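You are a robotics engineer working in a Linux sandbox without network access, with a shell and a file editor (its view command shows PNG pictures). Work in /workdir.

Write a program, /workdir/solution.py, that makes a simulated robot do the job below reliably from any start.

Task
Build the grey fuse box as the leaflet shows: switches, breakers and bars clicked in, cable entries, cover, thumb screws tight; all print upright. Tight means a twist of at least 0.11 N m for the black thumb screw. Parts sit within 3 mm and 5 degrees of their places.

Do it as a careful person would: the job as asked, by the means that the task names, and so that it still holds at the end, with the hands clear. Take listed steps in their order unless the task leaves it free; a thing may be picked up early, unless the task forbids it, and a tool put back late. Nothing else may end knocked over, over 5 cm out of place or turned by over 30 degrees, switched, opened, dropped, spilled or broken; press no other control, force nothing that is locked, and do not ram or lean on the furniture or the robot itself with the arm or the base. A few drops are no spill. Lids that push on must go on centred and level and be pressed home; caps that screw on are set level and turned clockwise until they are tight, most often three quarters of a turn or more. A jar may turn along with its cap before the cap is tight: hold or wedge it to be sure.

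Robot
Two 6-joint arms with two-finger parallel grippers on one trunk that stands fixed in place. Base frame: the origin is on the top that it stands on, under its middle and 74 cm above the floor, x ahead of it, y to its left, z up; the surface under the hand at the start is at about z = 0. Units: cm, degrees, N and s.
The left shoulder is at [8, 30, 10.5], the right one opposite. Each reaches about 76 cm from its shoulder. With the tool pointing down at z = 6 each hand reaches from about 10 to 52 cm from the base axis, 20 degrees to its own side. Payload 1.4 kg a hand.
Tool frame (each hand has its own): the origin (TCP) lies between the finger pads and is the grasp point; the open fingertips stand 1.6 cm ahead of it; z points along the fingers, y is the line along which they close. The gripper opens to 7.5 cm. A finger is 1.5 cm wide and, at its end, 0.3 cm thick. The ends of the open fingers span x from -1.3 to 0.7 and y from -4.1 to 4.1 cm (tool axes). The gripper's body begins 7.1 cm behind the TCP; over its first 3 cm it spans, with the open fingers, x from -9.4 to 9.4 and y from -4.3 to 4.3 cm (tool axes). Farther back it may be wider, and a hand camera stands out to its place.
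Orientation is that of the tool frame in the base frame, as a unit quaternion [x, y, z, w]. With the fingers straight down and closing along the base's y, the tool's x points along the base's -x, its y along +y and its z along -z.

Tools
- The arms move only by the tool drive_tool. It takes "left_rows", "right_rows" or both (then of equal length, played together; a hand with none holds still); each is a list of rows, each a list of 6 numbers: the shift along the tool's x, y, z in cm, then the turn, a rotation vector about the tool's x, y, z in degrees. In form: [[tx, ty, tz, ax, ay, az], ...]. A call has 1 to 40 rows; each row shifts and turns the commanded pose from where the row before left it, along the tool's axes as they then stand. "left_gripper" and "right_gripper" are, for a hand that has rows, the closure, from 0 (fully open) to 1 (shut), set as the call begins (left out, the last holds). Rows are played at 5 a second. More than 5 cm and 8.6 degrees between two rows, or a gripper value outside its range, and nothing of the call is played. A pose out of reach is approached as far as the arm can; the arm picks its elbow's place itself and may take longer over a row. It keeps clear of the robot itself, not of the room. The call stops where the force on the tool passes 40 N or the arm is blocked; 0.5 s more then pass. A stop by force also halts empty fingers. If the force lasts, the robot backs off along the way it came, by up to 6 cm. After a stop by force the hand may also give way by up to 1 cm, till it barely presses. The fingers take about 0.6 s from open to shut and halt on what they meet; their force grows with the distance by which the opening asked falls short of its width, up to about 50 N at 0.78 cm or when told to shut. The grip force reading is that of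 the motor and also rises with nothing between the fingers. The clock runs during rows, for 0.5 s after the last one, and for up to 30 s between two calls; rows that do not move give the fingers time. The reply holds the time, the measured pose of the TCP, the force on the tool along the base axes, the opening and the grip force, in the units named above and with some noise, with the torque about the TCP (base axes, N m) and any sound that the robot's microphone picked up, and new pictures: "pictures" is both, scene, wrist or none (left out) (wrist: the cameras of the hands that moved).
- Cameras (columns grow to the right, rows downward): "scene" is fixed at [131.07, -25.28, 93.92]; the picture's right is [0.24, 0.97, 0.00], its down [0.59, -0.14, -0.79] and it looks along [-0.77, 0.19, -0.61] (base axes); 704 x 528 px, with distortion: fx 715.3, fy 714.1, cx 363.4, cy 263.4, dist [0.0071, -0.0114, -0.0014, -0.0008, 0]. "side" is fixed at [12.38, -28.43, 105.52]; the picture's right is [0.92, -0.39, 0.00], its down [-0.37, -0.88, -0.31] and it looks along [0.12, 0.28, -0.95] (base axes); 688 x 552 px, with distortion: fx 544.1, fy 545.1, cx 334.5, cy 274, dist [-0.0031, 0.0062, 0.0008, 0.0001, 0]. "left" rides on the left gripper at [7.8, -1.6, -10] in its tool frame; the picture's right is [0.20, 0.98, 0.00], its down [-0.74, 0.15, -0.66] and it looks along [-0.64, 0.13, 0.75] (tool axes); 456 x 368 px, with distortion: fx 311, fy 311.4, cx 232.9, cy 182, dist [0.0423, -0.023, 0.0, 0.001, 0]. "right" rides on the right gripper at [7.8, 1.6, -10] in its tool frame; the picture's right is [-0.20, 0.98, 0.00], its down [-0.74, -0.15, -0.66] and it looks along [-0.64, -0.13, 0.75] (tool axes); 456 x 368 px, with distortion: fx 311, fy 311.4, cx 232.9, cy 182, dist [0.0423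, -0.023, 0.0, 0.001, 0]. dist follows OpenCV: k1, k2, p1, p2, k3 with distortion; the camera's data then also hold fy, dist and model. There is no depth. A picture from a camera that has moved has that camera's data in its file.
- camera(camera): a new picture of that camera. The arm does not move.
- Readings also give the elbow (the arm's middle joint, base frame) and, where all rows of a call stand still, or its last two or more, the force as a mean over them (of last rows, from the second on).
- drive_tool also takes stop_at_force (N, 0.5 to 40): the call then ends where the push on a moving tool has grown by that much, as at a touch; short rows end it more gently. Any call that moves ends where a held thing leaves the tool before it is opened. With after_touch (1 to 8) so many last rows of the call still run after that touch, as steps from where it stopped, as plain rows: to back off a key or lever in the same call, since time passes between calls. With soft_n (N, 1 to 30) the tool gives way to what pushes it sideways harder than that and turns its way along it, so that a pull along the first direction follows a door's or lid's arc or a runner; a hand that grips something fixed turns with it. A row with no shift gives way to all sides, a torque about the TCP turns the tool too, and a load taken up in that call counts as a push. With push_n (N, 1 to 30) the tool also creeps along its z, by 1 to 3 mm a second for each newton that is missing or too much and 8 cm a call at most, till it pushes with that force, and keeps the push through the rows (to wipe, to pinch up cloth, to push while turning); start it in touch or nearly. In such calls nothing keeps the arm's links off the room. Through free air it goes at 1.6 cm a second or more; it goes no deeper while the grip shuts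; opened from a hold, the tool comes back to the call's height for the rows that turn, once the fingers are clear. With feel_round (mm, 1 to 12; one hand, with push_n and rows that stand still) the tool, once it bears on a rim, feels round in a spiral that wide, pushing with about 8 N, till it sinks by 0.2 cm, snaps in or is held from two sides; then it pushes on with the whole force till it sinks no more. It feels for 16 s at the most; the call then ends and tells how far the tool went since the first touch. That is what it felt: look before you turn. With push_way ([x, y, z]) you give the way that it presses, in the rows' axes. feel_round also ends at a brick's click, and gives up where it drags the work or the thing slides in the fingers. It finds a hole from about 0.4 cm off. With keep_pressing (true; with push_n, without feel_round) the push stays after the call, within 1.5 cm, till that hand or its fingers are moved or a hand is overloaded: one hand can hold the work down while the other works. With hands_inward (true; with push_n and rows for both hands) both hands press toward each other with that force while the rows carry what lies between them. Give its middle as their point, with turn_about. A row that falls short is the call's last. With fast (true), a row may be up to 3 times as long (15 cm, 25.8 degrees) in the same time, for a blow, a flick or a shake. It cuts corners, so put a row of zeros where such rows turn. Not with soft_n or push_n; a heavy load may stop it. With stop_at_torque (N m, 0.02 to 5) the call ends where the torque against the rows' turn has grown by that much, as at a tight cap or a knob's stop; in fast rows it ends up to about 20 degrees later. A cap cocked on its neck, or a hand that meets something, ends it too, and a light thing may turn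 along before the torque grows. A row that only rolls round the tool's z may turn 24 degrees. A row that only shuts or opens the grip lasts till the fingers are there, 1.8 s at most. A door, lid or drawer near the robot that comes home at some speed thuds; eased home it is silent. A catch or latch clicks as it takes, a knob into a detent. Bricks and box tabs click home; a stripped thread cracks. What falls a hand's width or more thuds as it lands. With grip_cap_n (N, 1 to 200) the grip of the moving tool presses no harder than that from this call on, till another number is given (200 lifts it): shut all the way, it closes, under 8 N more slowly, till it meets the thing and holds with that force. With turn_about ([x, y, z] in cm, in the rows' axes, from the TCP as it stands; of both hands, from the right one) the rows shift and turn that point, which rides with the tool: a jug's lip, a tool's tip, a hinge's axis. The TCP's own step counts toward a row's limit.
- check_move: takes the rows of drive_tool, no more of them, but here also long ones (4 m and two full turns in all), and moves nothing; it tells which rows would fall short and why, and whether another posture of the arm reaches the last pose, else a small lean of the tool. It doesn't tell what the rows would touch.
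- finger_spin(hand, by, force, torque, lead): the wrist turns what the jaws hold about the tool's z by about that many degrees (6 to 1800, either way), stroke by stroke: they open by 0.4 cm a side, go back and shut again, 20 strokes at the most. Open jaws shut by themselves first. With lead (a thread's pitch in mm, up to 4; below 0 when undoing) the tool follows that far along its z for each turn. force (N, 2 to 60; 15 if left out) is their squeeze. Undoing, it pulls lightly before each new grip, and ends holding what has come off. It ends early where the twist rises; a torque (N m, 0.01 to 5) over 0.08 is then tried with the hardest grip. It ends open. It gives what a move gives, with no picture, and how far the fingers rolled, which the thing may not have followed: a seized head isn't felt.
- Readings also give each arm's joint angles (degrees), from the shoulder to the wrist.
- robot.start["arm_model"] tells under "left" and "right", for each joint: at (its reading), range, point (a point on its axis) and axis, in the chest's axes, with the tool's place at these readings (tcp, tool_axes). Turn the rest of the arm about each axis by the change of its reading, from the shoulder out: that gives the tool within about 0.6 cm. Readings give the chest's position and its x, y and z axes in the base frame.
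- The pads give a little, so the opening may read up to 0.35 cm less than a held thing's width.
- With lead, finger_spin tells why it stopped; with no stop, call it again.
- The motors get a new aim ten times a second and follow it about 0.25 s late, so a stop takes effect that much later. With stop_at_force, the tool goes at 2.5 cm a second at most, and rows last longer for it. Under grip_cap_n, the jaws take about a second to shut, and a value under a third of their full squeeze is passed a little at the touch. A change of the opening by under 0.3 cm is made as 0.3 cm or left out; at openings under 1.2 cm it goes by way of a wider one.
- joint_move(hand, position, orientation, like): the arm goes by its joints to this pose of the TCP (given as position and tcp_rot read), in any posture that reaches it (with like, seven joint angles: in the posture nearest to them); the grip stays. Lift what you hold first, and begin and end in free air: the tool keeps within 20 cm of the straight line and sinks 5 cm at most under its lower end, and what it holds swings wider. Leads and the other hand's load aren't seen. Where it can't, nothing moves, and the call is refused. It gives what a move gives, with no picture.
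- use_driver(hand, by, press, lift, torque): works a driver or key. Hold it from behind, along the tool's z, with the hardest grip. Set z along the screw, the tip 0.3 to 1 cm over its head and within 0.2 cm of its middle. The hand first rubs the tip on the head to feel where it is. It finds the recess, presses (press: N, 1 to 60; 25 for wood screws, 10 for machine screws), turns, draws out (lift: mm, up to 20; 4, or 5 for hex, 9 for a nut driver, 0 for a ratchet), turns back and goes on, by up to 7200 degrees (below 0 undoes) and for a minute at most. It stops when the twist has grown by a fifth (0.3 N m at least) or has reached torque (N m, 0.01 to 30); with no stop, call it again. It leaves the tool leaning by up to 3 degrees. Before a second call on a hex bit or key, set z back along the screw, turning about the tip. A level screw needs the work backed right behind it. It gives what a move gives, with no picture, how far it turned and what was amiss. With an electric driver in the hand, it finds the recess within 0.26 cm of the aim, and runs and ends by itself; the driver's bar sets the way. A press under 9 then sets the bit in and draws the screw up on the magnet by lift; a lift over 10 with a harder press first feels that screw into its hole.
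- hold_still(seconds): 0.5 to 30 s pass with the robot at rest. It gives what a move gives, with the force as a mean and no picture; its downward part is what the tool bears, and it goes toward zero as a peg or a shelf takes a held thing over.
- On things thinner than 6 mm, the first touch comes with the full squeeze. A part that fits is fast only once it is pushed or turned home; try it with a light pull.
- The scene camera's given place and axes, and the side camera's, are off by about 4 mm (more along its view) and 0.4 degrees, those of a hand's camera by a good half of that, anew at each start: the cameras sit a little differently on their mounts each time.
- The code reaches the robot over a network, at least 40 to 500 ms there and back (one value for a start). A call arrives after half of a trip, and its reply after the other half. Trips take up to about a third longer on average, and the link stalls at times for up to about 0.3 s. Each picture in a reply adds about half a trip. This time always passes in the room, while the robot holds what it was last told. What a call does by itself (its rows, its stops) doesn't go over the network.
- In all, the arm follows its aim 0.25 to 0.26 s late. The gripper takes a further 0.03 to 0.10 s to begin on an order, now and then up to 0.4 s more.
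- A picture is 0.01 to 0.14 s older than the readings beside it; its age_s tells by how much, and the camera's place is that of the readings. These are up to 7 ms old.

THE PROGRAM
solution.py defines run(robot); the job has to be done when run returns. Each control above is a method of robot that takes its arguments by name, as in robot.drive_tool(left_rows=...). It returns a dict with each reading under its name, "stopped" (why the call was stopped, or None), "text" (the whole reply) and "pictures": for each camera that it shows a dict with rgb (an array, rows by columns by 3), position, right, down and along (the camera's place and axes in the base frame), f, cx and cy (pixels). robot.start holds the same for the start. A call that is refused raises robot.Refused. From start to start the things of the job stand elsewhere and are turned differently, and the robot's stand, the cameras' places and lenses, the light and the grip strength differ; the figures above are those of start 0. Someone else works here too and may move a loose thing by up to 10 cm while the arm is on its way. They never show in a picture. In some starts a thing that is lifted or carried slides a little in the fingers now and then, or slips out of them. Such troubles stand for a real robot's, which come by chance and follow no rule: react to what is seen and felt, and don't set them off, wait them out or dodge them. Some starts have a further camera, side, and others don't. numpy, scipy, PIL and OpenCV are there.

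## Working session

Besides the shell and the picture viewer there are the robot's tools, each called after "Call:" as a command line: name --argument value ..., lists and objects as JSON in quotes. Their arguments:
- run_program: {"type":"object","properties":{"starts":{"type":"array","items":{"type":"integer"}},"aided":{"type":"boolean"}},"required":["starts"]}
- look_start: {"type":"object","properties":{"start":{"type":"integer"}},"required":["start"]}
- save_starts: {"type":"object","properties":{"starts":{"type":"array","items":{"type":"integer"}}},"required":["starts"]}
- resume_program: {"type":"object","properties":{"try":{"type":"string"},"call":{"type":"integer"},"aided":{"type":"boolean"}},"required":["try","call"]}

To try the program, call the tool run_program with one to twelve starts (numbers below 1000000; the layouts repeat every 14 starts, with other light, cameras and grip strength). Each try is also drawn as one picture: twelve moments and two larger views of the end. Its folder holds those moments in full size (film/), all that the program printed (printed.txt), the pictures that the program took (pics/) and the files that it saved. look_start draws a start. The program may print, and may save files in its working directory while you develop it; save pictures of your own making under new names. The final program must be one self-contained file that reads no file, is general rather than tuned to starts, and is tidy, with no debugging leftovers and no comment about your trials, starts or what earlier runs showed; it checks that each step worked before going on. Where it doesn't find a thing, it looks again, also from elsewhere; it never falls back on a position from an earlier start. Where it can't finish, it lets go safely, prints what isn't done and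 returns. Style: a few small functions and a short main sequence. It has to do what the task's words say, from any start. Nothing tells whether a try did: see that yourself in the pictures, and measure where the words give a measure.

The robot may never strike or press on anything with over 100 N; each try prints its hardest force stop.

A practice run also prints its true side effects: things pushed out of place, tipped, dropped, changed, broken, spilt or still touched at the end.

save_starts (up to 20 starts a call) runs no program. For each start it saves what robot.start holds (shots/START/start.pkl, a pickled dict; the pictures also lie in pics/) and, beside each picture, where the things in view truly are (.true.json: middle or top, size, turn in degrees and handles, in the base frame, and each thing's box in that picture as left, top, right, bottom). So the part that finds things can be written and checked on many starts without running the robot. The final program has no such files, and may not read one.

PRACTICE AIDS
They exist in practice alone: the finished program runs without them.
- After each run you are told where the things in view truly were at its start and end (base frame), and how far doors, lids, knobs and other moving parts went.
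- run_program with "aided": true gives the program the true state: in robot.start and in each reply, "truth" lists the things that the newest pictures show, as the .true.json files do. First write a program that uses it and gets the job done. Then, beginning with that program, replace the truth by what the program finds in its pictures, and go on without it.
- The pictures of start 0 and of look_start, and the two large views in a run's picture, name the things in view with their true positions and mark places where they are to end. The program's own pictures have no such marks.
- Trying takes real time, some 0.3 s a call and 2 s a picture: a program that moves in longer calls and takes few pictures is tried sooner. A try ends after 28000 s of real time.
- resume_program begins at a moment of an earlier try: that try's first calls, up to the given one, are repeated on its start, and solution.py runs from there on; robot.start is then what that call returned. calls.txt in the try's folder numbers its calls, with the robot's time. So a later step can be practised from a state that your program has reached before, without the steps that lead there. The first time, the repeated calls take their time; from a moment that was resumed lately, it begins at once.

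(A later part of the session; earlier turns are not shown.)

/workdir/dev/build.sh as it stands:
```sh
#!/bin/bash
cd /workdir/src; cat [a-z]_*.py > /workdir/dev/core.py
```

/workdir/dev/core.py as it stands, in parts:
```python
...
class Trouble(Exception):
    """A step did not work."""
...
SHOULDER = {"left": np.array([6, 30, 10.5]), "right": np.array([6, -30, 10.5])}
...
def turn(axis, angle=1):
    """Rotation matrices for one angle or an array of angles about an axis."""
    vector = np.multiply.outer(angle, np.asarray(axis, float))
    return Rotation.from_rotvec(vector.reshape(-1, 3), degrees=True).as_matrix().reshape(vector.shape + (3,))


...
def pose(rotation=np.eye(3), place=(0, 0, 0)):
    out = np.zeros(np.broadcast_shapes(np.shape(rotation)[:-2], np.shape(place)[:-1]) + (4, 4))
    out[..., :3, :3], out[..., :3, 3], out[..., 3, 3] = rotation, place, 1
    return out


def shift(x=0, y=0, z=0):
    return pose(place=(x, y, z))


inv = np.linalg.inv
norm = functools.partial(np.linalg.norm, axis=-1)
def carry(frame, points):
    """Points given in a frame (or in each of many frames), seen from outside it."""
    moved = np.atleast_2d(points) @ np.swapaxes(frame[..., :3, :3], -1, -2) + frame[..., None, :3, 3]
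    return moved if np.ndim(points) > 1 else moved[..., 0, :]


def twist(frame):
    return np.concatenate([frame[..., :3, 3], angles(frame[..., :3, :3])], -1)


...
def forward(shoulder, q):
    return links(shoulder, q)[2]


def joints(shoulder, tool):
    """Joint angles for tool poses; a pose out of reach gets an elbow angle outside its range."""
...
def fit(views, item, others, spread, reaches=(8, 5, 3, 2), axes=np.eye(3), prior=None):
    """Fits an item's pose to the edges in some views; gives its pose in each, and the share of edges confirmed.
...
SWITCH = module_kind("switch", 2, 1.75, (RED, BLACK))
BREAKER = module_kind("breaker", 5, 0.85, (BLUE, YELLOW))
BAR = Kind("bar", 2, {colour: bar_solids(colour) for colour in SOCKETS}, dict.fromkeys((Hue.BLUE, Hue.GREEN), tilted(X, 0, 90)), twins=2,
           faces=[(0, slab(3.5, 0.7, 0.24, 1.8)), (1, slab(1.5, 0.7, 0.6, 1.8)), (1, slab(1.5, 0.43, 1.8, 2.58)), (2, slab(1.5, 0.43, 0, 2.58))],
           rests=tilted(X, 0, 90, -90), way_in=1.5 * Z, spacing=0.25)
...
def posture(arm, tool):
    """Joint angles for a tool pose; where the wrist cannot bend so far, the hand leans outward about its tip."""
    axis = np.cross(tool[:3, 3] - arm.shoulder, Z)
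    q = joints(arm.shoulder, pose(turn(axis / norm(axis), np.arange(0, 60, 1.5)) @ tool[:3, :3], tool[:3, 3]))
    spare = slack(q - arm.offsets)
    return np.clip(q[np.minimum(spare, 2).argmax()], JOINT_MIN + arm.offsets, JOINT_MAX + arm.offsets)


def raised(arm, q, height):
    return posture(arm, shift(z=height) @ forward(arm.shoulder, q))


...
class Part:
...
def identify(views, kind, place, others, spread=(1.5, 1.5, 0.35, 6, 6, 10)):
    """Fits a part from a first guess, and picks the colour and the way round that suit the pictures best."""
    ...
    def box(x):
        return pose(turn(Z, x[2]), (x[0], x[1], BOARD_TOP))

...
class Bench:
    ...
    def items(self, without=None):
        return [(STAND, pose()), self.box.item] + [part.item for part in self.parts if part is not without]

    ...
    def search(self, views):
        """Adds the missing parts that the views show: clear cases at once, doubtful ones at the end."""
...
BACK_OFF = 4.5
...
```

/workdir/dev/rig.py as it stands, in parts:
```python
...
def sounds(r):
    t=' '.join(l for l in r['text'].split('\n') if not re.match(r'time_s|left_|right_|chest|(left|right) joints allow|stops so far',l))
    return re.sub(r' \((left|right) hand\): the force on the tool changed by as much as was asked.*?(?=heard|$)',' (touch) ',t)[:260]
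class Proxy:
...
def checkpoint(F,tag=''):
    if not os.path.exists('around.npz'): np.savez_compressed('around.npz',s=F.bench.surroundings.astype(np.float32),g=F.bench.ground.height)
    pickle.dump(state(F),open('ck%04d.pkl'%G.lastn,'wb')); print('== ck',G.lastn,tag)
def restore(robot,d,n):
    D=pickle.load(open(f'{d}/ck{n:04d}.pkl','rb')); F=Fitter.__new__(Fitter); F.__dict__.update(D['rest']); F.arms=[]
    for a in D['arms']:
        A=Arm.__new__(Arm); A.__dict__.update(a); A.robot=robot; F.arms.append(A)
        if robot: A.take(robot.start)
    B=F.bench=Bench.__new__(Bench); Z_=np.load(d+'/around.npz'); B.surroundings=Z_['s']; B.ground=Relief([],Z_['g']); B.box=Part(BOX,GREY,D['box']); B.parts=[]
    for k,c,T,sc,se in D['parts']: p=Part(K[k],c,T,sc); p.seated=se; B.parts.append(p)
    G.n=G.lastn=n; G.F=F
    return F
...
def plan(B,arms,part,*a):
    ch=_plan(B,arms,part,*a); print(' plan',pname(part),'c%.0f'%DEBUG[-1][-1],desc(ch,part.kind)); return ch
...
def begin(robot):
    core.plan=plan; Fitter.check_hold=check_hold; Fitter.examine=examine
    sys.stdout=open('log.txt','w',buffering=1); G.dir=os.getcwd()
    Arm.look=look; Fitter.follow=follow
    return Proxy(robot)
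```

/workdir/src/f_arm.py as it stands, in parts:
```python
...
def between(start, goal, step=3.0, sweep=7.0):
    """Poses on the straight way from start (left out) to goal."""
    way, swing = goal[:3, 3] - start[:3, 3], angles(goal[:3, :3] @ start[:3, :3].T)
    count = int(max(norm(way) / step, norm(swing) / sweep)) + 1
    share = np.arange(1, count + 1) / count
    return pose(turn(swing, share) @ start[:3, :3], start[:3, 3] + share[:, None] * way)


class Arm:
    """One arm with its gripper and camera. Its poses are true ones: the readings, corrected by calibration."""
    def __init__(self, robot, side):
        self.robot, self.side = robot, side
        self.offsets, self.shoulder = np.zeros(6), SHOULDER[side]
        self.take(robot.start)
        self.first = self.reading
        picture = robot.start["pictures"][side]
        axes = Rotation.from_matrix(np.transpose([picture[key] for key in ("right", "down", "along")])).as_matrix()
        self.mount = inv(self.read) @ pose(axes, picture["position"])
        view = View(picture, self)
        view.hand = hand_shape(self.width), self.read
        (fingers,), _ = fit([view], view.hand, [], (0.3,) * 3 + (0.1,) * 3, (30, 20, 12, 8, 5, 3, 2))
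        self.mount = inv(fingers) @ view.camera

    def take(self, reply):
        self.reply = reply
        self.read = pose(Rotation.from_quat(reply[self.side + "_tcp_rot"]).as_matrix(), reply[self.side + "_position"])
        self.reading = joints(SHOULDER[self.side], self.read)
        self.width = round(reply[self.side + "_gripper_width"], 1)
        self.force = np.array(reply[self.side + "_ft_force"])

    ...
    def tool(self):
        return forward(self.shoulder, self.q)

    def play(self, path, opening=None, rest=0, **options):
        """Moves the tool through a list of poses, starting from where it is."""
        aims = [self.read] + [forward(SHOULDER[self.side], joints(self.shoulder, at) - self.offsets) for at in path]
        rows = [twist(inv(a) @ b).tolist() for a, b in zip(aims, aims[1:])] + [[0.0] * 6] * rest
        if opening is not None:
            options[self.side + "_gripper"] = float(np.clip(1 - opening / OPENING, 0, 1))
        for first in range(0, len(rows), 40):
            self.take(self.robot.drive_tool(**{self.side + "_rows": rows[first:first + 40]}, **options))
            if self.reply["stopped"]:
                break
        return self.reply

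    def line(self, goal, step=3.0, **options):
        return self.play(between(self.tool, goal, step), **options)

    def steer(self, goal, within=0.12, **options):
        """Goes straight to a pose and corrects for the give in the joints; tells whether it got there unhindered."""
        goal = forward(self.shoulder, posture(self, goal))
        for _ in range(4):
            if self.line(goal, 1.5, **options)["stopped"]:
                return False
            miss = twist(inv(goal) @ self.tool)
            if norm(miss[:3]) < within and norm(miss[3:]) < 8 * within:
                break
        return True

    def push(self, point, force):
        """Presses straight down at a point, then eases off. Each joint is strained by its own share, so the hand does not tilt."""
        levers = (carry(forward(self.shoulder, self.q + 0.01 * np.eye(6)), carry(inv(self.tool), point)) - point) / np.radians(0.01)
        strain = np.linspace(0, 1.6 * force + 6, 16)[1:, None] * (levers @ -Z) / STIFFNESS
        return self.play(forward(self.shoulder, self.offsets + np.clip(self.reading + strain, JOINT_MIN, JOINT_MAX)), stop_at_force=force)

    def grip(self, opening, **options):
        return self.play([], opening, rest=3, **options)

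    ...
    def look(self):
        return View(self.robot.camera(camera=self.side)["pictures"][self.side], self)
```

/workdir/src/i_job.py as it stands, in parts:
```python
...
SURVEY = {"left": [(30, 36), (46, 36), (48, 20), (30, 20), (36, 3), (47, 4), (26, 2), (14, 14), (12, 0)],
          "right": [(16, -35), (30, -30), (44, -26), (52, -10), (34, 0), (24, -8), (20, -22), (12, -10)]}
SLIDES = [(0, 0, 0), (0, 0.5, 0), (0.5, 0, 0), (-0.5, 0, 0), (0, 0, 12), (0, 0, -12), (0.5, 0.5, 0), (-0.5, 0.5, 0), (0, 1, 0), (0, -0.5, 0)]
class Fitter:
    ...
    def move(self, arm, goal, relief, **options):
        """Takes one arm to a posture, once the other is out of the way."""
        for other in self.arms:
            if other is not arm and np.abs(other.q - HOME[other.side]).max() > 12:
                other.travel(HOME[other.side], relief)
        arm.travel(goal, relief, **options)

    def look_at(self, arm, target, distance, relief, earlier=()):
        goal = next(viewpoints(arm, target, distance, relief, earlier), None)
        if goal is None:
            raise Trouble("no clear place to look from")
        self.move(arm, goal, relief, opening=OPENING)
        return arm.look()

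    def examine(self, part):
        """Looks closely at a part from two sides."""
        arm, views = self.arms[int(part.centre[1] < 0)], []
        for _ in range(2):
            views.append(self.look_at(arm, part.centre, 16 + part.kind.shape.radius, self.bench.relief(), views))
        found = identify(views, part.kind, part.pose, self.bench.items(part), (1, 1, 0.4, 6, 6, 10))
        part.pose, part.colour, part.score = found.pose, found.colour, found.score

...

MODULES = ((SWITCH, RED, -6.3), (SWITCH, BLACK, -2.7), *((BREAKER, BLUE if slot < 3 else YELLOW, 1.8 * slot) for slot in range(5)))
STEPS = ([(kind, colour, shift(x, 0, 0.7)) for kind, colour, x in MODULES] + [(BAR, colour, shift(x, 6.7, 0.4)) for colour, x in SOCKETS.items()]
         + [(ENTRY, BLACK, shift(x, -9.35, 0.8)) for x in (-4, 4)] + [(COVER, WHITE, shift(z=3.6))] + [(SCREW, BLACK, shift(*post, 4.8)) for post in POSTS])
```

```bash
cd /workdir; python3 - <<'E'
s=open('src/f_arm.py').read()
i=s.index("    def steer("); j=s.index("    def push(")
s=s[:i]+'''    def steer(self, goal, within=0.12, give=1.1):
        """Goes to a pose in short steps, each from where the tool has got to; tells whether the way was free.

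        Where the joints fall ever farther behind, something is in the way, and the arm eases off."""
        goal, strain = forward(self.shoulder, posture(self, goal)), np.zeros(6)
        for _ in range(len(between(self.tool, goal, 0.8)) + 3):
            aim = between(self.tool, goal, 0.8)[0]
            self.play([aim])
            strain += joints(self.shoulder, aim) - self.q
            eased, miss = forward(self.shoulder, self.q - strain), twist(inv(goal) @ self.tool)
            if norm(miss[:3]) < within and norm(miss[3:]) < 8 * within:
                break
            if norm((eased - self.tool)[:3, 3]) > give:
                self.line(eased)
                return False
        return True

    def feel(self, width):
        """Bears down lightly and feels round for an opening, then eases off."""
        self.play([], rest=2, push_n=9, feel_round=10 * width, push_way=(-self.read[2, :3]).tolist())

'''+s[j:]
s=s.replace('''            if self.reply["stopped"]:
                break
        return self.reply
''','''            if "left the tool" in self.reply["text"]:
                raise Trouble("a part slipped from the fingers")
            if self.reply["stopped"]:
                break
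        return self.reply
''')
s=s.replace('''        self.reply = reply
''','''        self.reply, self.snapped = reply, self.snapped or "snap" in reply["text"]
''')
s=s.replace("self.offsets, self.shoulder = np.zeros(6), SHOULDER[side]","self.offsets, self.shoulder, self.snapped = np.zeros(6), SHOULDER[side], False")
open('src/f_arm.py','w').write(s)

s=open('src/i_job.py').read()
i=s.index("    def examine(")
j=s.index("\n\nMODULES =")
s=s[:i]+'''    def look_round(self, target, distance, count):
        arm, views, relief = self.arms[int(target[1] < 0)], [], self.bench.relief()
        for _ in range(count):
            views.append(self.look_at(arm, target, distance, relief, views))
        return views

    def examine(self, part):
        """Looks closely at a part from two sides; if it is not there, looks for it nearby."""
        views = self.look_round(part.centre, 16 + part.kind.shape.radius, 2)
        found = identify(views, part.kind, part.pose, self.bench.items(part), (1, 1, 0.4, 6, 6, 10))
        part.pose, part.colour, part.score = found.pose, found.colour, found.score
        if found.score < 0.4:
            self.bench.parts.remove(part)
            self.bench.search(views + self.look_round(part.centre, 30, 2))
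        return found.score >= 0.4

    def find(self, kind, colour):
        """A loose part of this kind and colour, freshly seen."""
        for _ in range(8):
            loose = [part for part in self.bench.parts if part.kind is kind and not part.seated]
            part = max(loose, key=lambda part: (part.colour == colour) + part.score, default=None)
            if part is None or part.colour != colour:
                self.bench.search([self.look_at(arm, np.r_[spot, 2], 31, self.bench.relief()) for arm in self.arms for spot in SURVEY[arm.side]])
            elif self.examine(part) and part.colour == colour:
                return part
        raise Trouble(f"no {kind.name} is to be found")

    def follow(self, view, part, spread=(0.5, 0.5, 0.3, 2, 2, 4), axes=np.eye(3)):
        """Brings a part's pose up to date with a view; gives the share of its edges that show where they should."""
        (part.pose,), score = fit([view], part.item, self.bench.items(part), spread, (12, 7, 4, 3, 2), axes)
        return score

    def pick(self, part, hold):
        arm, relative = hold.arm, inv(part.pose) @ hold.tool
        self.move(arm, posture(arm, hold.tool @ shift(z=-BACK_OFF)), self.bench.relief(), opening=hold.opening)
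        for back in (2.2, 0):
            if self.follow(arm.look(), part) < 0.3:
                raise Trouble(f"the {part.kind.name} has moved")
            arm.steer(part.pose @ relative @ shift(z=-back), min(0.2, 0.5 * hold.play + 0.05))
        offset = twist(inv(part.pose @ relative) @ arm.tool)
        if norm(offset[:3]) > 0.5:
            raise Trouble(f"the fingers met something beside the {part.kind.name}")
        arm.grip(0)
        offset *= (1, 0, 1, 0, 1, 0)
        self.held, self.gap = inv(hold.grip @ pose(turn(offset[3:]), offset[:3])), hold.width
        arm.play(forward(arm.shoulder, np.array([raised(arm, arm.q, height) for height in (0.7, 1.5, 3)])))
        self.check_hold(arm, part)

    def check_hold(self, arm, part):
        """Looks how the part lies between the fingers, where it may have slid."""
        if not -0.55 < arm.width - self.gap < 0.2:
            raise Trouble(f"the {part.kind.name} is not in the fingers")
        view, best = arm.look(), (-1, None)
        for x, z, swing in SLIDES:
            part.pose = arm.tool @ pose(turn(Y, swing), (x, 0, z + 1)) @ shift(z=-1) @ self.held
            best = max(best, (self.follow(view, part, (0.4, 0.06, 0.4, 1, 6, 1), arm.tool[:3, :3]), part.pose), key=lambda pair: pair[0])
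            if best[0] > 0.62:
                break
        part.score, part.pose = best
        self.held = inv(arm.tool) @ part.pose
        return view

    def bring(self, arm, part, place):
        load = carry(self.held, part.kind.shape.points)
        self.move(arm, posture(arm, place @ inv(self.held)), self.bench.relief(part), load=load)

    def let_go(self, arm, opening):
        arm.grip(opening)
        arm.play(forward(arm.shoulder, np.array([posture(arm, arm.tool @ shift(z=-back)) for back in (1, 2, 3, BACK_OFF)])))

    def park(self, part, hold):
        arm = hold.arm
        self.bring(arm, part, shift(z=2) @ hold.place)
        self.check_hold(arm, part)
        arm.steer(shift(z=-0.6) @ hold.place @ inv(self.held), give=0.8)
        part.pose = arm.tool @ self.held
        self.let_go(arm, hold.opening)

    def line_up(self, arm, part, seat, offset):
        """Sees the held part and the box in one picture, and steers the part to an offset from its seat."""
        self.follow(self.check_hold(arm, part), self.bench.box, (0.3, 0.3, 0.3, 0.5, 0.5, 0.7))
        return arm.steer(self.bench.box.pose @ seat @ pose(place=offset) @ inv(self.held), 0.1)

    def off_seat(self, arm, seat):
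        return twist(inv(self.bench.box.pose @ seat) @ arm.tool @ self.held)

    def insert(self, part, hold):
        arm, way_in = hold.arm, np.array(part.kind.way_in)
        seat = inv(self.bench.box.pose) @ hold.place
        self.bring(arm, part, hold.place @ pose(place=way_in))
        arm.snapped = False
        for attempt in range(4):
            for offset in ((way_in[2] - 0.4) * Z, 0 * Z):
                self.line_up(arm, part, seat, offset)
            print("   lowered", self.off_seat(arm, seat))
            if self.off_seat(arm, seat)[2] > 0.7:
                arm.feel(0.3)
                print("   felt", self.off_seat(arm, seat))
                arm.push((arm.tool @ self.held)[:3, 3], 3)
                arm.steer(self.bench.box.pose @ seat @ inv(self.held))
                print("   lowered again", self.off_seat(arm, seat))
            if self.off_seat(arm, seat)[2] < 0.7:
                break
            arm.steer(shift(z=0.6) @ arm.tool)
        for force in (14, 24, 34)[:3 if part.kind in (SWITCH, BREAKER, BAR) else 1]:
            if not arm.snapped:
                arm.push((arm.tool @ self.held)[:3, 3], force)
        print("   after press", arm.snapped, self.off_seat(arm, seat))
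        part.pose, part.seated = self.bench.box.pose @ seat, True
        self.let_go(arm, hold.opening)
        self.follow(arm.look(), part)
        part.pose = self.bench.box.pose @ seat

    def mount(self, kind, colour, seat):
        for _ in range(10):
            part, arm = self.find(kind, colour), None
            try:
                seats = self.bench.box.pose @ seat @ kind.twins
                hold = plan(self.bench, self.arms, part, seats)[0]
                arm = hold.arm
                self.pick(part, hold)
                hold = plan(self.bench, self.arms, part, seats, arm)[0]
                if hold.seat:
                    return self.insert(part, hold)
                self.park(part, hold)
            except Trouble as trouble:
                print("Trouble:", trouble)
                if arm:
                    self.let_go(arm, max(arm.width, 3))
'''+s[j:]
open('src/i_job.py','w').write(s)
s=open('dev/rig.py').read()
s=s.replace("A=Arm.__new__(Arm); ","A=Arm.__new__(Arm); A.snapped=False; ")
s=s.replace("' (touch) ',t)[:260]","' (touch) ',t)[:420]")
open('dev/rig.py','w').write(s)
E
cat > dev/exp3.py <<'E'
from rig import *
def run(robot):
    robot=begin(robot); F=restore(robot,'/workdir/runs/013_start1',256); B=F.bench
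    for step in STEPS[6:12]:
        try: F.mount(*step)
        except Exception: traceback.print_exc(limit=-2,file=sys.stdout)
    checkpoint(F,'cover on')
E
bash dev/build.sh; dev/py -c "import rig"; grep "== ck" runs/013_start1/log.txt | tr '\n' ';'
```

```text
== ck 115 blue breaker;== ck 150 blue breaker;== ck 185 blue breaker;== ck 220 yellow breaker;== ck 256 yellow breaker;== ck 283 blue bar;== ck 300 blue bar;== ck 305 blue bar;== ck 311 green bar;== ck 333 blue bar;== ck 356 blue bar;== ck 384 black cable entry;== ck 424 black cable entry;== ck 456 white cover;== ck 489 cover on;
```

```bash
cd /workdir; ls; ls runs; wc -l src/*.py; cat src/a_geo.py src/b_shape.py src/c_view.py
```

```text
dev
pics
runs
shots
solution.py
src
start0
v
002_start0
003_start0
004_start0
005_start1
005_start2
005_start3
005_start4
005_start5
005_start7
006_start2
007_start1
007_start4
008_start100
008_start101
008_start102
008_start103
008_start104
008_start105
008_start106
008_start107
008_start108
008_start109
008_start110
008_start111
009_start112
009_start114
009_start115
009_start116
009_start117
009_start119
009_start120
009_start121
009_start122
009_start123
009_start124
009_start125
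010_start1
011_start1
012_start1
013_start1
014_start1
  111 src/a_geo.py
   77 src/b_shape.py
  190 src/c_view.py
  118 src/d_kit.py
  145 src/e_room.py
  103 src/f_arm.py
  197 src/g_bench.py
  115 src/h_plan.py
  174 src/i_job.py
 1230 total
"""Builds the kitchen fuse box with two arms and their hand cameras.

Units are cm, degrees and N; poses are 4x4 matrices. Every part is a small solid model that is
fitted to the edges in the hand pictures. Sightings of the box calibrate the arms as they work.
"""
import enum
import functools
import itertools
from types import SimpleNamespace

import cv2
import numpy as np
from scipy.linalg import block_diag
from scipy.optimize import least_squares
from scipy.sparse import coo_matrix, csgraph
from scipy.spatial import ConvexHull
from scipy.spatial.transform import Rotation


class Trouble(Exception):
    """A step did not work."""


# ---------------------------------------------------------------- poses and arm geometry

X, Y, Z = np.eye(3)
SHOULDER = {"left": np.array([6, 30, 10.5]), "right": np.array([6, -30, 10.5])}
UPPER_ARM, FOREARM, WRIST, ELBOW_BEND = 26.41, 25.22, 7.46, 13.82
WRIST_TO_TCP = np.array([4.39, 0, 16.6])
JOINT_MIN = np.array([-148, -88, 2, -88, -88, -118])
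JOINT_MAX = np.array([148, 118, 175, 88, 88, 118])
STIFFNESS = np.radians([8000, 8000, 8000, 1000, 1000, 1000])  # N cm per degree
OPENING = 7.5


def turn(axis, angle=1):
    """Rotation matrices for one angle or an array of angles about an axis."""
    vector = np.multiply.outer(angle, np.asarray(axis, float))
    return Rotation.from_rotvec(vector.reshape(-1, 3), degrees=True).as_matrix().reshape(vector.shape + (3,))


def angles(rotation):
    return Rotation.from_matrix(rotation).as_rotvec(degrees=True)


def pose(rotation=np.eye(3), place=(0, 0, 0)):
    out = np.zeros(np.broadcast_shapes(np.shape(rotation)[:-2], np.shape(place)[:-1]) + (4, 4))
    out[..., :3, :3], out[..., :3, 3], out[..., 3, 3] = rotation, place, 1
    return out


def shift(x=0, y=0, z=0):
    return pose(place=(x, y, z))


inv = np.linalg.inv
norm = functools.partial(np.linalg.norm, axis=-1)


def carry(frame, points):
    """Points given in a frame (or in each of many frames), seen from outside it."""
    moved = np.atleast_2d(points) @ np.swapaxes(frame[..., :3, :3], -1, -2) + frame[..., None, :3, 3]
    return moved if np.ndim(points) > 1 else moved[..., 0, :]


def twist(frame):
    return np.concatenate([frame[..., :3, 3], angles(frame[..., :3, :3])], -1)


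def unit(angle):
    """Direction in the arm's plane, so many degrees outward from straight up."""
    angle = np.radians(angle)
    return np.stack([np.sin(angle), 0 * angle, np.cos(angle)], -1)


def links(shoulder, q):
    """Elbow point, wrist frame and tool frame for joint angles q."""
    base = pose(turn(Z, q[..., 0]), shoulder)
    pitch = q[..., 1:4].sum(-1)
    elbow = 2 * X + UPPER_ARM * unit(q[..., 1])
    centre = elbow + FOREARM * unit(q[..., 1] + q[..., 2] - ELBOW_BEND) + WRIST * unit(pitch)
    wrist = base @ pose(turn(Y, pitch), centre)
    tool = wrist @ pose(turn(X, q[..., 4]) @ turn(Z, q[..., 5])) @ pose(place=WRIST_TO_TCP)
    return (base @ pose(place=elbow))[..., :3, 3], wrist, tool


def forward(shoulder, q):
    return links(shoulder, q)[2]


def joints(shoulder, tool):
    """Joint angles for tool poses; a pose out of reach gets an elbow angle outside its range."""
    axes = tool[..., :3, :3]
    x, y, z = np.moveaxis(tool[..., :3, 3] - axes @ WRIST_TO_TCP - shoulder, -1, 0)
    heading = np.arctan2(y, x)
    cos, sin = np.cos(heading)[..., None], np.sin(heading)[..., None]
    out, across = cos * axes[..., 0, :] + sin * axes[..., 1, :], cos * axes[..., 1, :] - sin * axes[..., 0, :]
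    pitch = np.arctan2(out[..., 2], axes[..., 2, 2]) % (2 * np.pi)
    reach, rise = np.hypot(x, y) - 2 - WRIST * np.sin(pitch), z - WRIST * np.cos(pitch)
    bend = np.arccos(np.clip((reach ** 2 + rise ** 2 - UPPER_ARM ** 2 - FOREARM ** 2) / (2 * UPPER_ARM * FOREARM), -1, 1))
    lean = np.arctan2(reach, rise) - np.arctan2(FOREARM * np.sin(bend), UPPER_ARM + FOREARM * np.cos(bend))
    elbow = np.where(bend > 0.1, bend + np.radians(ELBOW_BEND), -1)
    return np.degrees(np.stack([heading, lean, elbow, pitch - lean - elbow, -np.arcsin(across[..., 2].clip(-1, 1)),
                                np.arctan2(across[..., 0], across[..., 1])], -1))


def slack(q):
    """Degrees left to the nearest joint limit."""
    return np.minimum(q - JOINT_MIN, JOINT_MAX - q).min(-1)


# ---------------------------------------------------------------- solid models

def block(x0, x1, y0, y1, z0, z1):
    return np.array(list(itertools.product((x0, x1), (y0, y1), (z0, z1))), float)


def slab(half_x, half_y, z0, z1, x=0, y=0):
    return block(x - half_x, x + half_x, y - half_y, y + half_y, z0, z1)


def drum(radius, z0, z1, x=0, y=0, sides=12):
    ring = carry(pose(turn(Z, np.arange(sides) * 360 / sides)), radius * X * 2 / (1 + np.cos(np.pi / sides)))
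    return np.r_[ring + (x, y, z0), ring + (x, y, z1)]


def prism(axis, start, end, profile):
    return np.array([np.insert(corner, axis, at) for at in (start, end) for corner in np.array(profile, float)])


class Shape:
    """Convex solids with a colour each: their face planes, and points along their edges."""

    def __init__(self, solids, spacing=0.3):
        self.solids = solids
        planes, self.first, colours, self.edges = [], [], [], []
        for number, (corners, colour) in enumerate(solids):
            hull = ConvexHull(corners)
            same = np.abs(hull.equations[:, None] - hull.equations).max(2) < 1e-5
            kept, face = np.unique(same.argmax(1), return_inverse=True)
            face += len(planes)
            self.first.append(len(planes))
            planes += list(hull.equations[kept])
            colours += [colour] * len(kept)
            for (one, corner), other in np.ndenumerate(hull.neighbors):
                if face[one] < face[other]:
                    a, b = np.delete(hull.simplices[one], corner)
                    count = max(1, round(norm(corners[a] - corners[b]) / spacing))
                    self.edges += [(number, a, b, (k + 0.5) / count, face[one], face[other]) for k in range(count)]
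        self.planes, self.colours = np.array(planes), np.array(colours, float)
        self.faces = np.array([edge[4:] for edge in self.edges])
        self.points, self.tangents = self.edge_points(solids)
        self.corners = np.concatenate([corners for corners, _ in solids])
        self.centre = (self.corners.min(0) + self.corners.max(0)) / 2
        self.radius = norm(self.corners - self.centre).max()

    def edge_points(self, solids):
        a, b = (np.array([solids[edge[0]][0][edge[end]] for edge in self.edges]) for end in (1, 2))
        return a + (b - a) * [[edge[3]] for edge in self.edges], (b - a) / norm(b - a)[:, None]

    def distance(self, points):
        """How far points lie outside the shape (a lower bound; negative inside)."""
        heights = points @ self.planes[:, :3].T + self.planes[:, 3]
        return np.maximum.reduceat(heights, self.first, axis=-1).min(-1)


def cast(items, origins, rays):
    """First hits of rays on (shape, pose) items: distance, normal, colour and item number."""
    depth, owner = np.full(len(rays), np.inf), np.full(len(rays), -1)
    normal, colour = np.zeros((2, len(rays), 3))
    for number, (shape, place) in enumerate(items):
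        near = np.flatnonzero(norm(np.cross(carry(place, shape.centre) - origins, rays)) < shape.radius * norm(rays))
        if not len(near):
            continue
        normals = (place[:3, :3] @ shape.planes[:, :3].T).astype(np.float32)
        start = origins if origins.ndim == 1 else origins[near]
        slope = rays[near].astype(np.float32) @ normals + np.float32(1e-9)
        cross = ((place[:3, 3] - start) @ normals - shape.planes[:, 3]).astype(np.float32) / slope
        enter = np.where(slope < 0, cross, -np.inf)
        inside = np.maximum.reduceat(enter, shape.first, axis=1)
        outside = np.minimum.reduceat(np.where(slope > 0, cross, np.inf), shape.first, axis=1)
        hit = np.where((inside <= outside) & (inside > 0), inside, np.inf).min(1)
        closer = hit < depth[near]
        face, near = (enter[closer] == hit[closer, None]).argmax(1), near[closer]
        depth[near], normal[near], colour[near], owner[near] = hit[closer], normals.T[face], shape.colours[face], number
    return depth, normal, colour, owner


# ---------------------------------------------------------------- fitting models to pictures

WOOD = (175, 140, 95)
Hue = enum.IntEnum("Hue", "WOOD PALE DARK BLUE GREEN YELLOW RED")
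OPPONENT = np.array([[0.33, 0.34, 0.33], [1, 0, -1], [-0.7, 1.4, -0.7]], np.float32)


def tones(rgb):
    """Brightness, red against blue and green against both, on a log scale."""
    return np.log(np.asarray(rgb, np.float32) + 25) @ OPPONENT.T


def hues(tone):
    """Names tones by the nearest of the kit's colours; brightness counts from that of the wood."""
    light, warm, green = np.moveaxis(tone, -1, 0)
    rules = (warm < -np.maximum(0.2, green), (green < -0.15) & (warm > 0.3), warm > 0.62, green > 0.35, warm > 0.17, light < -0.15)
    return np.select(rules, (Hue.BLUE, Hue.RED, Hue.YELLOW, Hue.GREEN, Hue.WOOD, Hue.DARK), Hue.PALE)


def hue_of(colour):
    return hues(tones(colour) - (tones(WOOD)[0], 0, 0))


def painted(outlines, size):
    mask = np.zeros(size[::-1], np.uint8)
    for spots in outlines:
        cv2.fillConvexPoly(mask, cv2.convexHull(np.int32(4 * spots)), 1, shift=2)
    return mask


class View:
    """An undistorted picture of a hand camera, with the state of the arm that took it."""

    def __init__(self, picture, arm):
        self.focal, self.middle = np.array([picture["f"], picture["fy"]]), np.array([picture["cx"], picture["cy"]])
        lens = np.r_[np.c_[np.diag(self.focal), self.middle], [Z]]
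        rgb = cv2.undistort(np.ascontiguousarray(picture["rgb"]), lens, np.array(picture["dist"], float))
        self.rgb = cv2.GaussianBlur(rgb.astype(np.float32), (0, 0), 0.5)
        self.size = np.array(rgb.shape[1::-1])
        self.arm, self.reading, self.width = arm, arm.reading, arm.width
        self.aim()
        self.fingers = self.silhouette([self.hand])

    def aim(self):
        """Places the camera by the arm's present calibration."""
        self.tool = forward(self.arm.shoulder, self.reading + self.arm.offsets)
        self.camera = self.tool @ self.arm.mount
        self.eye, self.hand = self.camera[:3, 3], (hand_shape(self.width, 0.12), self.tool)

    def pixels(self, points):
        local = (points - self.eye) @ self.camera[:3, :3]
        return local[..., :2] / np.maximum(local[..., 2:], 0.1) * self.focal + self.middle

    def rays(self, pixels):
        flat = (pixels - self.middle) / self.focal
        return np.concatenate([flat, np.ones_like(flat[..., :1])], -1) @ self.camera[:3, :3].T

    def depth(self, points):
        return (points - self.eye) @ self.camera[:3, 2]

    def at_height(self, pixels, height):
        rays = self.rays(pixels)
        return self.eye + rays * ((height - self.eye[2]) / np.minimum(rays[..., 2:], -0.01))

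    def inside(self, pixels, border=4):
        return ((pixels > border) & (pixels < self.size - 1 - border)).all(-1)

    def shows(self, item):
        """The share of an item that is in the picture and clear of the fingers."""
        spots = self.pixels(carry(item[1], item[0].points))
        x, y = spots[self.inside(spots)].astype(int).T
        return (self.fingers[y, x] == 0).sum() / len(spots)

    def silhouette(self, items):
        return painted([self.pixels(carry(place, corners)) for shape, place in items for corners, _ in shape.solids], self.size)

    def render(self, items, pixels):
        return cast(items, self.eye, self.rays(pixels))

    def tone(self):
        """Tones with the colour cast taken out by the grey fingers, and brightness against that of the wood."""
        tone = tones(cv2.GaussianBlur(self.rgb, (0, 0), 0.8))
        tone -= np.median(tone[cv2.erode(self.fingers, np.ones((21, 21))) > 0], 0)
        wood = (self.fingers == 0) & (tone[..., 1] > 0.2) & (tone[..., 1] < 0.5)
        tone[..., 0] -= np.median(tone[wood, 0]) if wood.mean() > 0.03 else 0.6
        return tone

    def hue(self):
        return hues(self.tone).astype(np.uint8)

    def hue_votes(self, item, others):
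        """For each hue: how many pixels of an item do have it, and how many should."""
        shape, place = item
        corners = np.clip(self.pixels(carry(place, shape.corners)), 3, self.size - 4)
        grid = np.stack(np.meshgrid(*np.linspace(corners.min(0), corners.max(0), 36).T), -1).reshape(-1, 2).round()
        _, normal, colour, owner = self.render([item, self.hand] + others, grid)
        (x, y), hue, upward = grid[owner == 0].astype(int).T, hue_of(colour[owner == 0]), normal[owner == 0, 2] > 0.7
        seen, light = self.hue[y, x], self.tone[y, x, 0]
        shaded = (hue != Hue.DARK) & ~upward & (light < -0.15) & (seen <= Hue.DARK)
        shining = (hue == Hue.DARK) & (seen == Hue.PALE) & (light < 0.1) | (hue == Hue.YELLOW) & (light > 0.45)
        return np.array([np.bincount(hue, weights, 8) for weights in ((seen == hue) | shaded | shining, None)])

    def outline(self, item, others):
        """The edge points of an item that should show, with their normals and steps in tone."""
        shape, place = item
        points = carry(place, shape.points)
        at = self.pixels(points)
        facing = shape.planes @ np.r_[carry(inv(place), self.eye), 1] > 0
        index = np.flatnonzero(facing[shape.faces].any(1) & self.inside(at))
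        points, at = points[index], at[index]
        away = self.depth(points)
        along = self.pixels(points + 0.01 * shape.tangents[index] @ place[:3, :3].T) - at
        across = along[:, ::-1] * (-1, 1) / (norm(along)[:, None] + 1e-9)
        sides = self.render([item] + others, np.r_[at - 0.3 * across, at + 0.3 * across])
        depth, normal, colour, owner = (value.reshape(2, len(at), *value.shape[1:]) for value in sides)
        lit = colour * np.interp(normal[..., 2:], (-1, 0, 1), (0.45, 0.55, 1))
        tone = tones(np.where(owner[..., None] < 0, WOOD, lit))
        behind = np.clip(depth - away, -9, 9)
        shown = (np.abs(behind) < 0.25).any(0) & (behind > -0.4).all(0) & (norm(along) * away > 0.002 * self.focal[0])
        real = (np.abs(tone[1] - tone[0]).max(1) > 0.12) | ((normal[0] * normal[1]).sum(1) < 0.8) | (behind.max(0) > 0.5)
        keep = shown & real
        return index[keep], at[keep], across[keep], (tone[1] - tone[0])[keep]

    def find_edges(self, item, others, reach):
        """Edge points of an item, their normals, where along these the picture's edges lie, the trust in each, and how clear it should be."""
        index, at, across, step = self.outline(item, others)
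        if not len(index):
            return item[0].points[index], across, *np.zeros((3, 0))
        offsets = np.arange(-reach - 1, reach + 1.01, 0.5)
        line = at[:, None] + offsets[:, None] * across[:, None]
        rgb = sum(cv2.remap(self.rgb, (line + k * (across[:, None, ::-1] * (1, -1))).astype(np.float32), None,
                            cv2.INTER_LINEAR, borderMode=cv2.BORDER_REPLICATE) for k in (-1.2, 0, 1.2)) / 3
        slope = (rgb[:, 4:] - rgb[:, :-4]) / (rgb.mean(1, keepdims=True) + 25) @ OPPONENT.T
        signed = (np.abs(step) > (0.3, 0.25, 0.25))[:, None]
        strength = np.where(signed, slope * np.sign(step)[:, None], 0.6 * np.abs(slope)).sum(2)
        before, here, after, offsets = strength[:, :-2], strength[:, 1:-1], strength[:, 2:], offsets[3:-3]
        merit = ((here >= before) & (here > after) & (here > 0)) * here / (np.abs(here) + 0.15) * np.exp(-0.5 * (offsets / reach) ** 2)
        best = np.arange(len(at)), merit.argmax(1)
        fine = (before[best] - after[best]) / np.minimum(before[best] - 2 * here[best] + after[best], -1e-6)
        found = (at * across).sum(1) + offsets[best[1]] + 0.25 * fine.clip(-1, 1)
        trust = (merit[best] > 0) * np.clip((here[best] - 0.04) / 0.2, 0, 1)
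        return item[0].points[index], across, found, trust, np.clip(np.abs(step).max(1) / 0.6, 0.5, 1) ** 2

    def leverage(self, points, across, pivot):
        """Pixels that edge points move across their edges per cm of shift and per degree of turn."""
        local = (points - self.eye) @ self.camera[:3, :3]
        pull = np.c_[across, -(across * local[:, :2]).sum(1) / local[:, 2]] * self.focal[0] / local[:, 2:]
        pull = pull @ self.camera[:3, :3].T
        return np.c_[pull, np.radians(np.cross(points - pivot, pull))]


def fit(views, item, others, spread, reaches=(8, 5, 3, 2), axes=np.eye(3), prior=None):
    """Fits an item's pose to the edges in some views; gives its pose in each, and the share of edges confirmed.

    spread holds the prior's three shifts and three turns along the given axes. Since the arms are not exact,
    the item may lie a little elsewhere in all views but the last."""
    shape, place = item
    prior = place if prior is None else prior
    scale = np.kron(np.eye(2), axes.T) / np.array(spread)[:, None]
    stiffness = 4 * block_diag(scale.T @ scale, np.eye(3 * len(views) - 3) / 0.25 ** 2)
    slips = np.zeros((len(views), 3))
    for reach in reaches:
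        edges = [view.find_edges((shape, pose(place=slip) @ place), others + [view.hand] * (view.hand[0] is not shape), reach)
                 for view, slip in zip(views, slips)]
        trust, clear = np.concatenate([edge[3:] for edge in edges], 1)
        if len(trust) < 12:
            return pose(place=slips) @ place, 0.0
        for _ in range(3):
            pivot, rows, miss = carry(place, shape.centre), [], []
            for view, slip, own, (points, across, found, *_) in zip(views, slips, np.eye(len(views)), edges):
                points = carry(place, points) + slip
                lever = view.leverage(points, across, pivot)
                rows.append(np.c_[lever, np.kron(own[:-1], lever[:, :3])])
                miss.append(found - (view.pixels(points) * across).sum(1))
            rows, miss = np.concatenate(rows), np.concatenate(miss)
            weighted = rows.T * (trust / (1 + (miss / (0.25 * reach)) ** 2) ** 2)
            back = np.r_[carry(prior, shape.centre) - pivot, angles(prior[:3, :3] @ place[:3, :3].T), -slips[:-1].ravel()]
            move = np.linalg.solve(weighted @ rows + stiffness, weighted @ miss + stiffness @ back)
            place = pose(turn(move[3:6]), pivot + move[:3]) @ pose(place=-pivot) @ place
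            slips[:-1] += move[6:].reshape(-1, 3)
    return pose(place=slips) @ place, float(np.average(trust * (np.abs(miss) < 1.2), weights=clear))


def hue_agreement(views, shape, places, others):
    """The mean over an item's hues of the share that does show; small patches count almost like large ones."""
    good, total = sum(view.hue_votes((shape, place), others) for view, place in zip(views, places))
    return float(np.average(good / (total + 1e-9), weights=np.minimum(total, 0.1 * total.sum()) + 1e-9))
```

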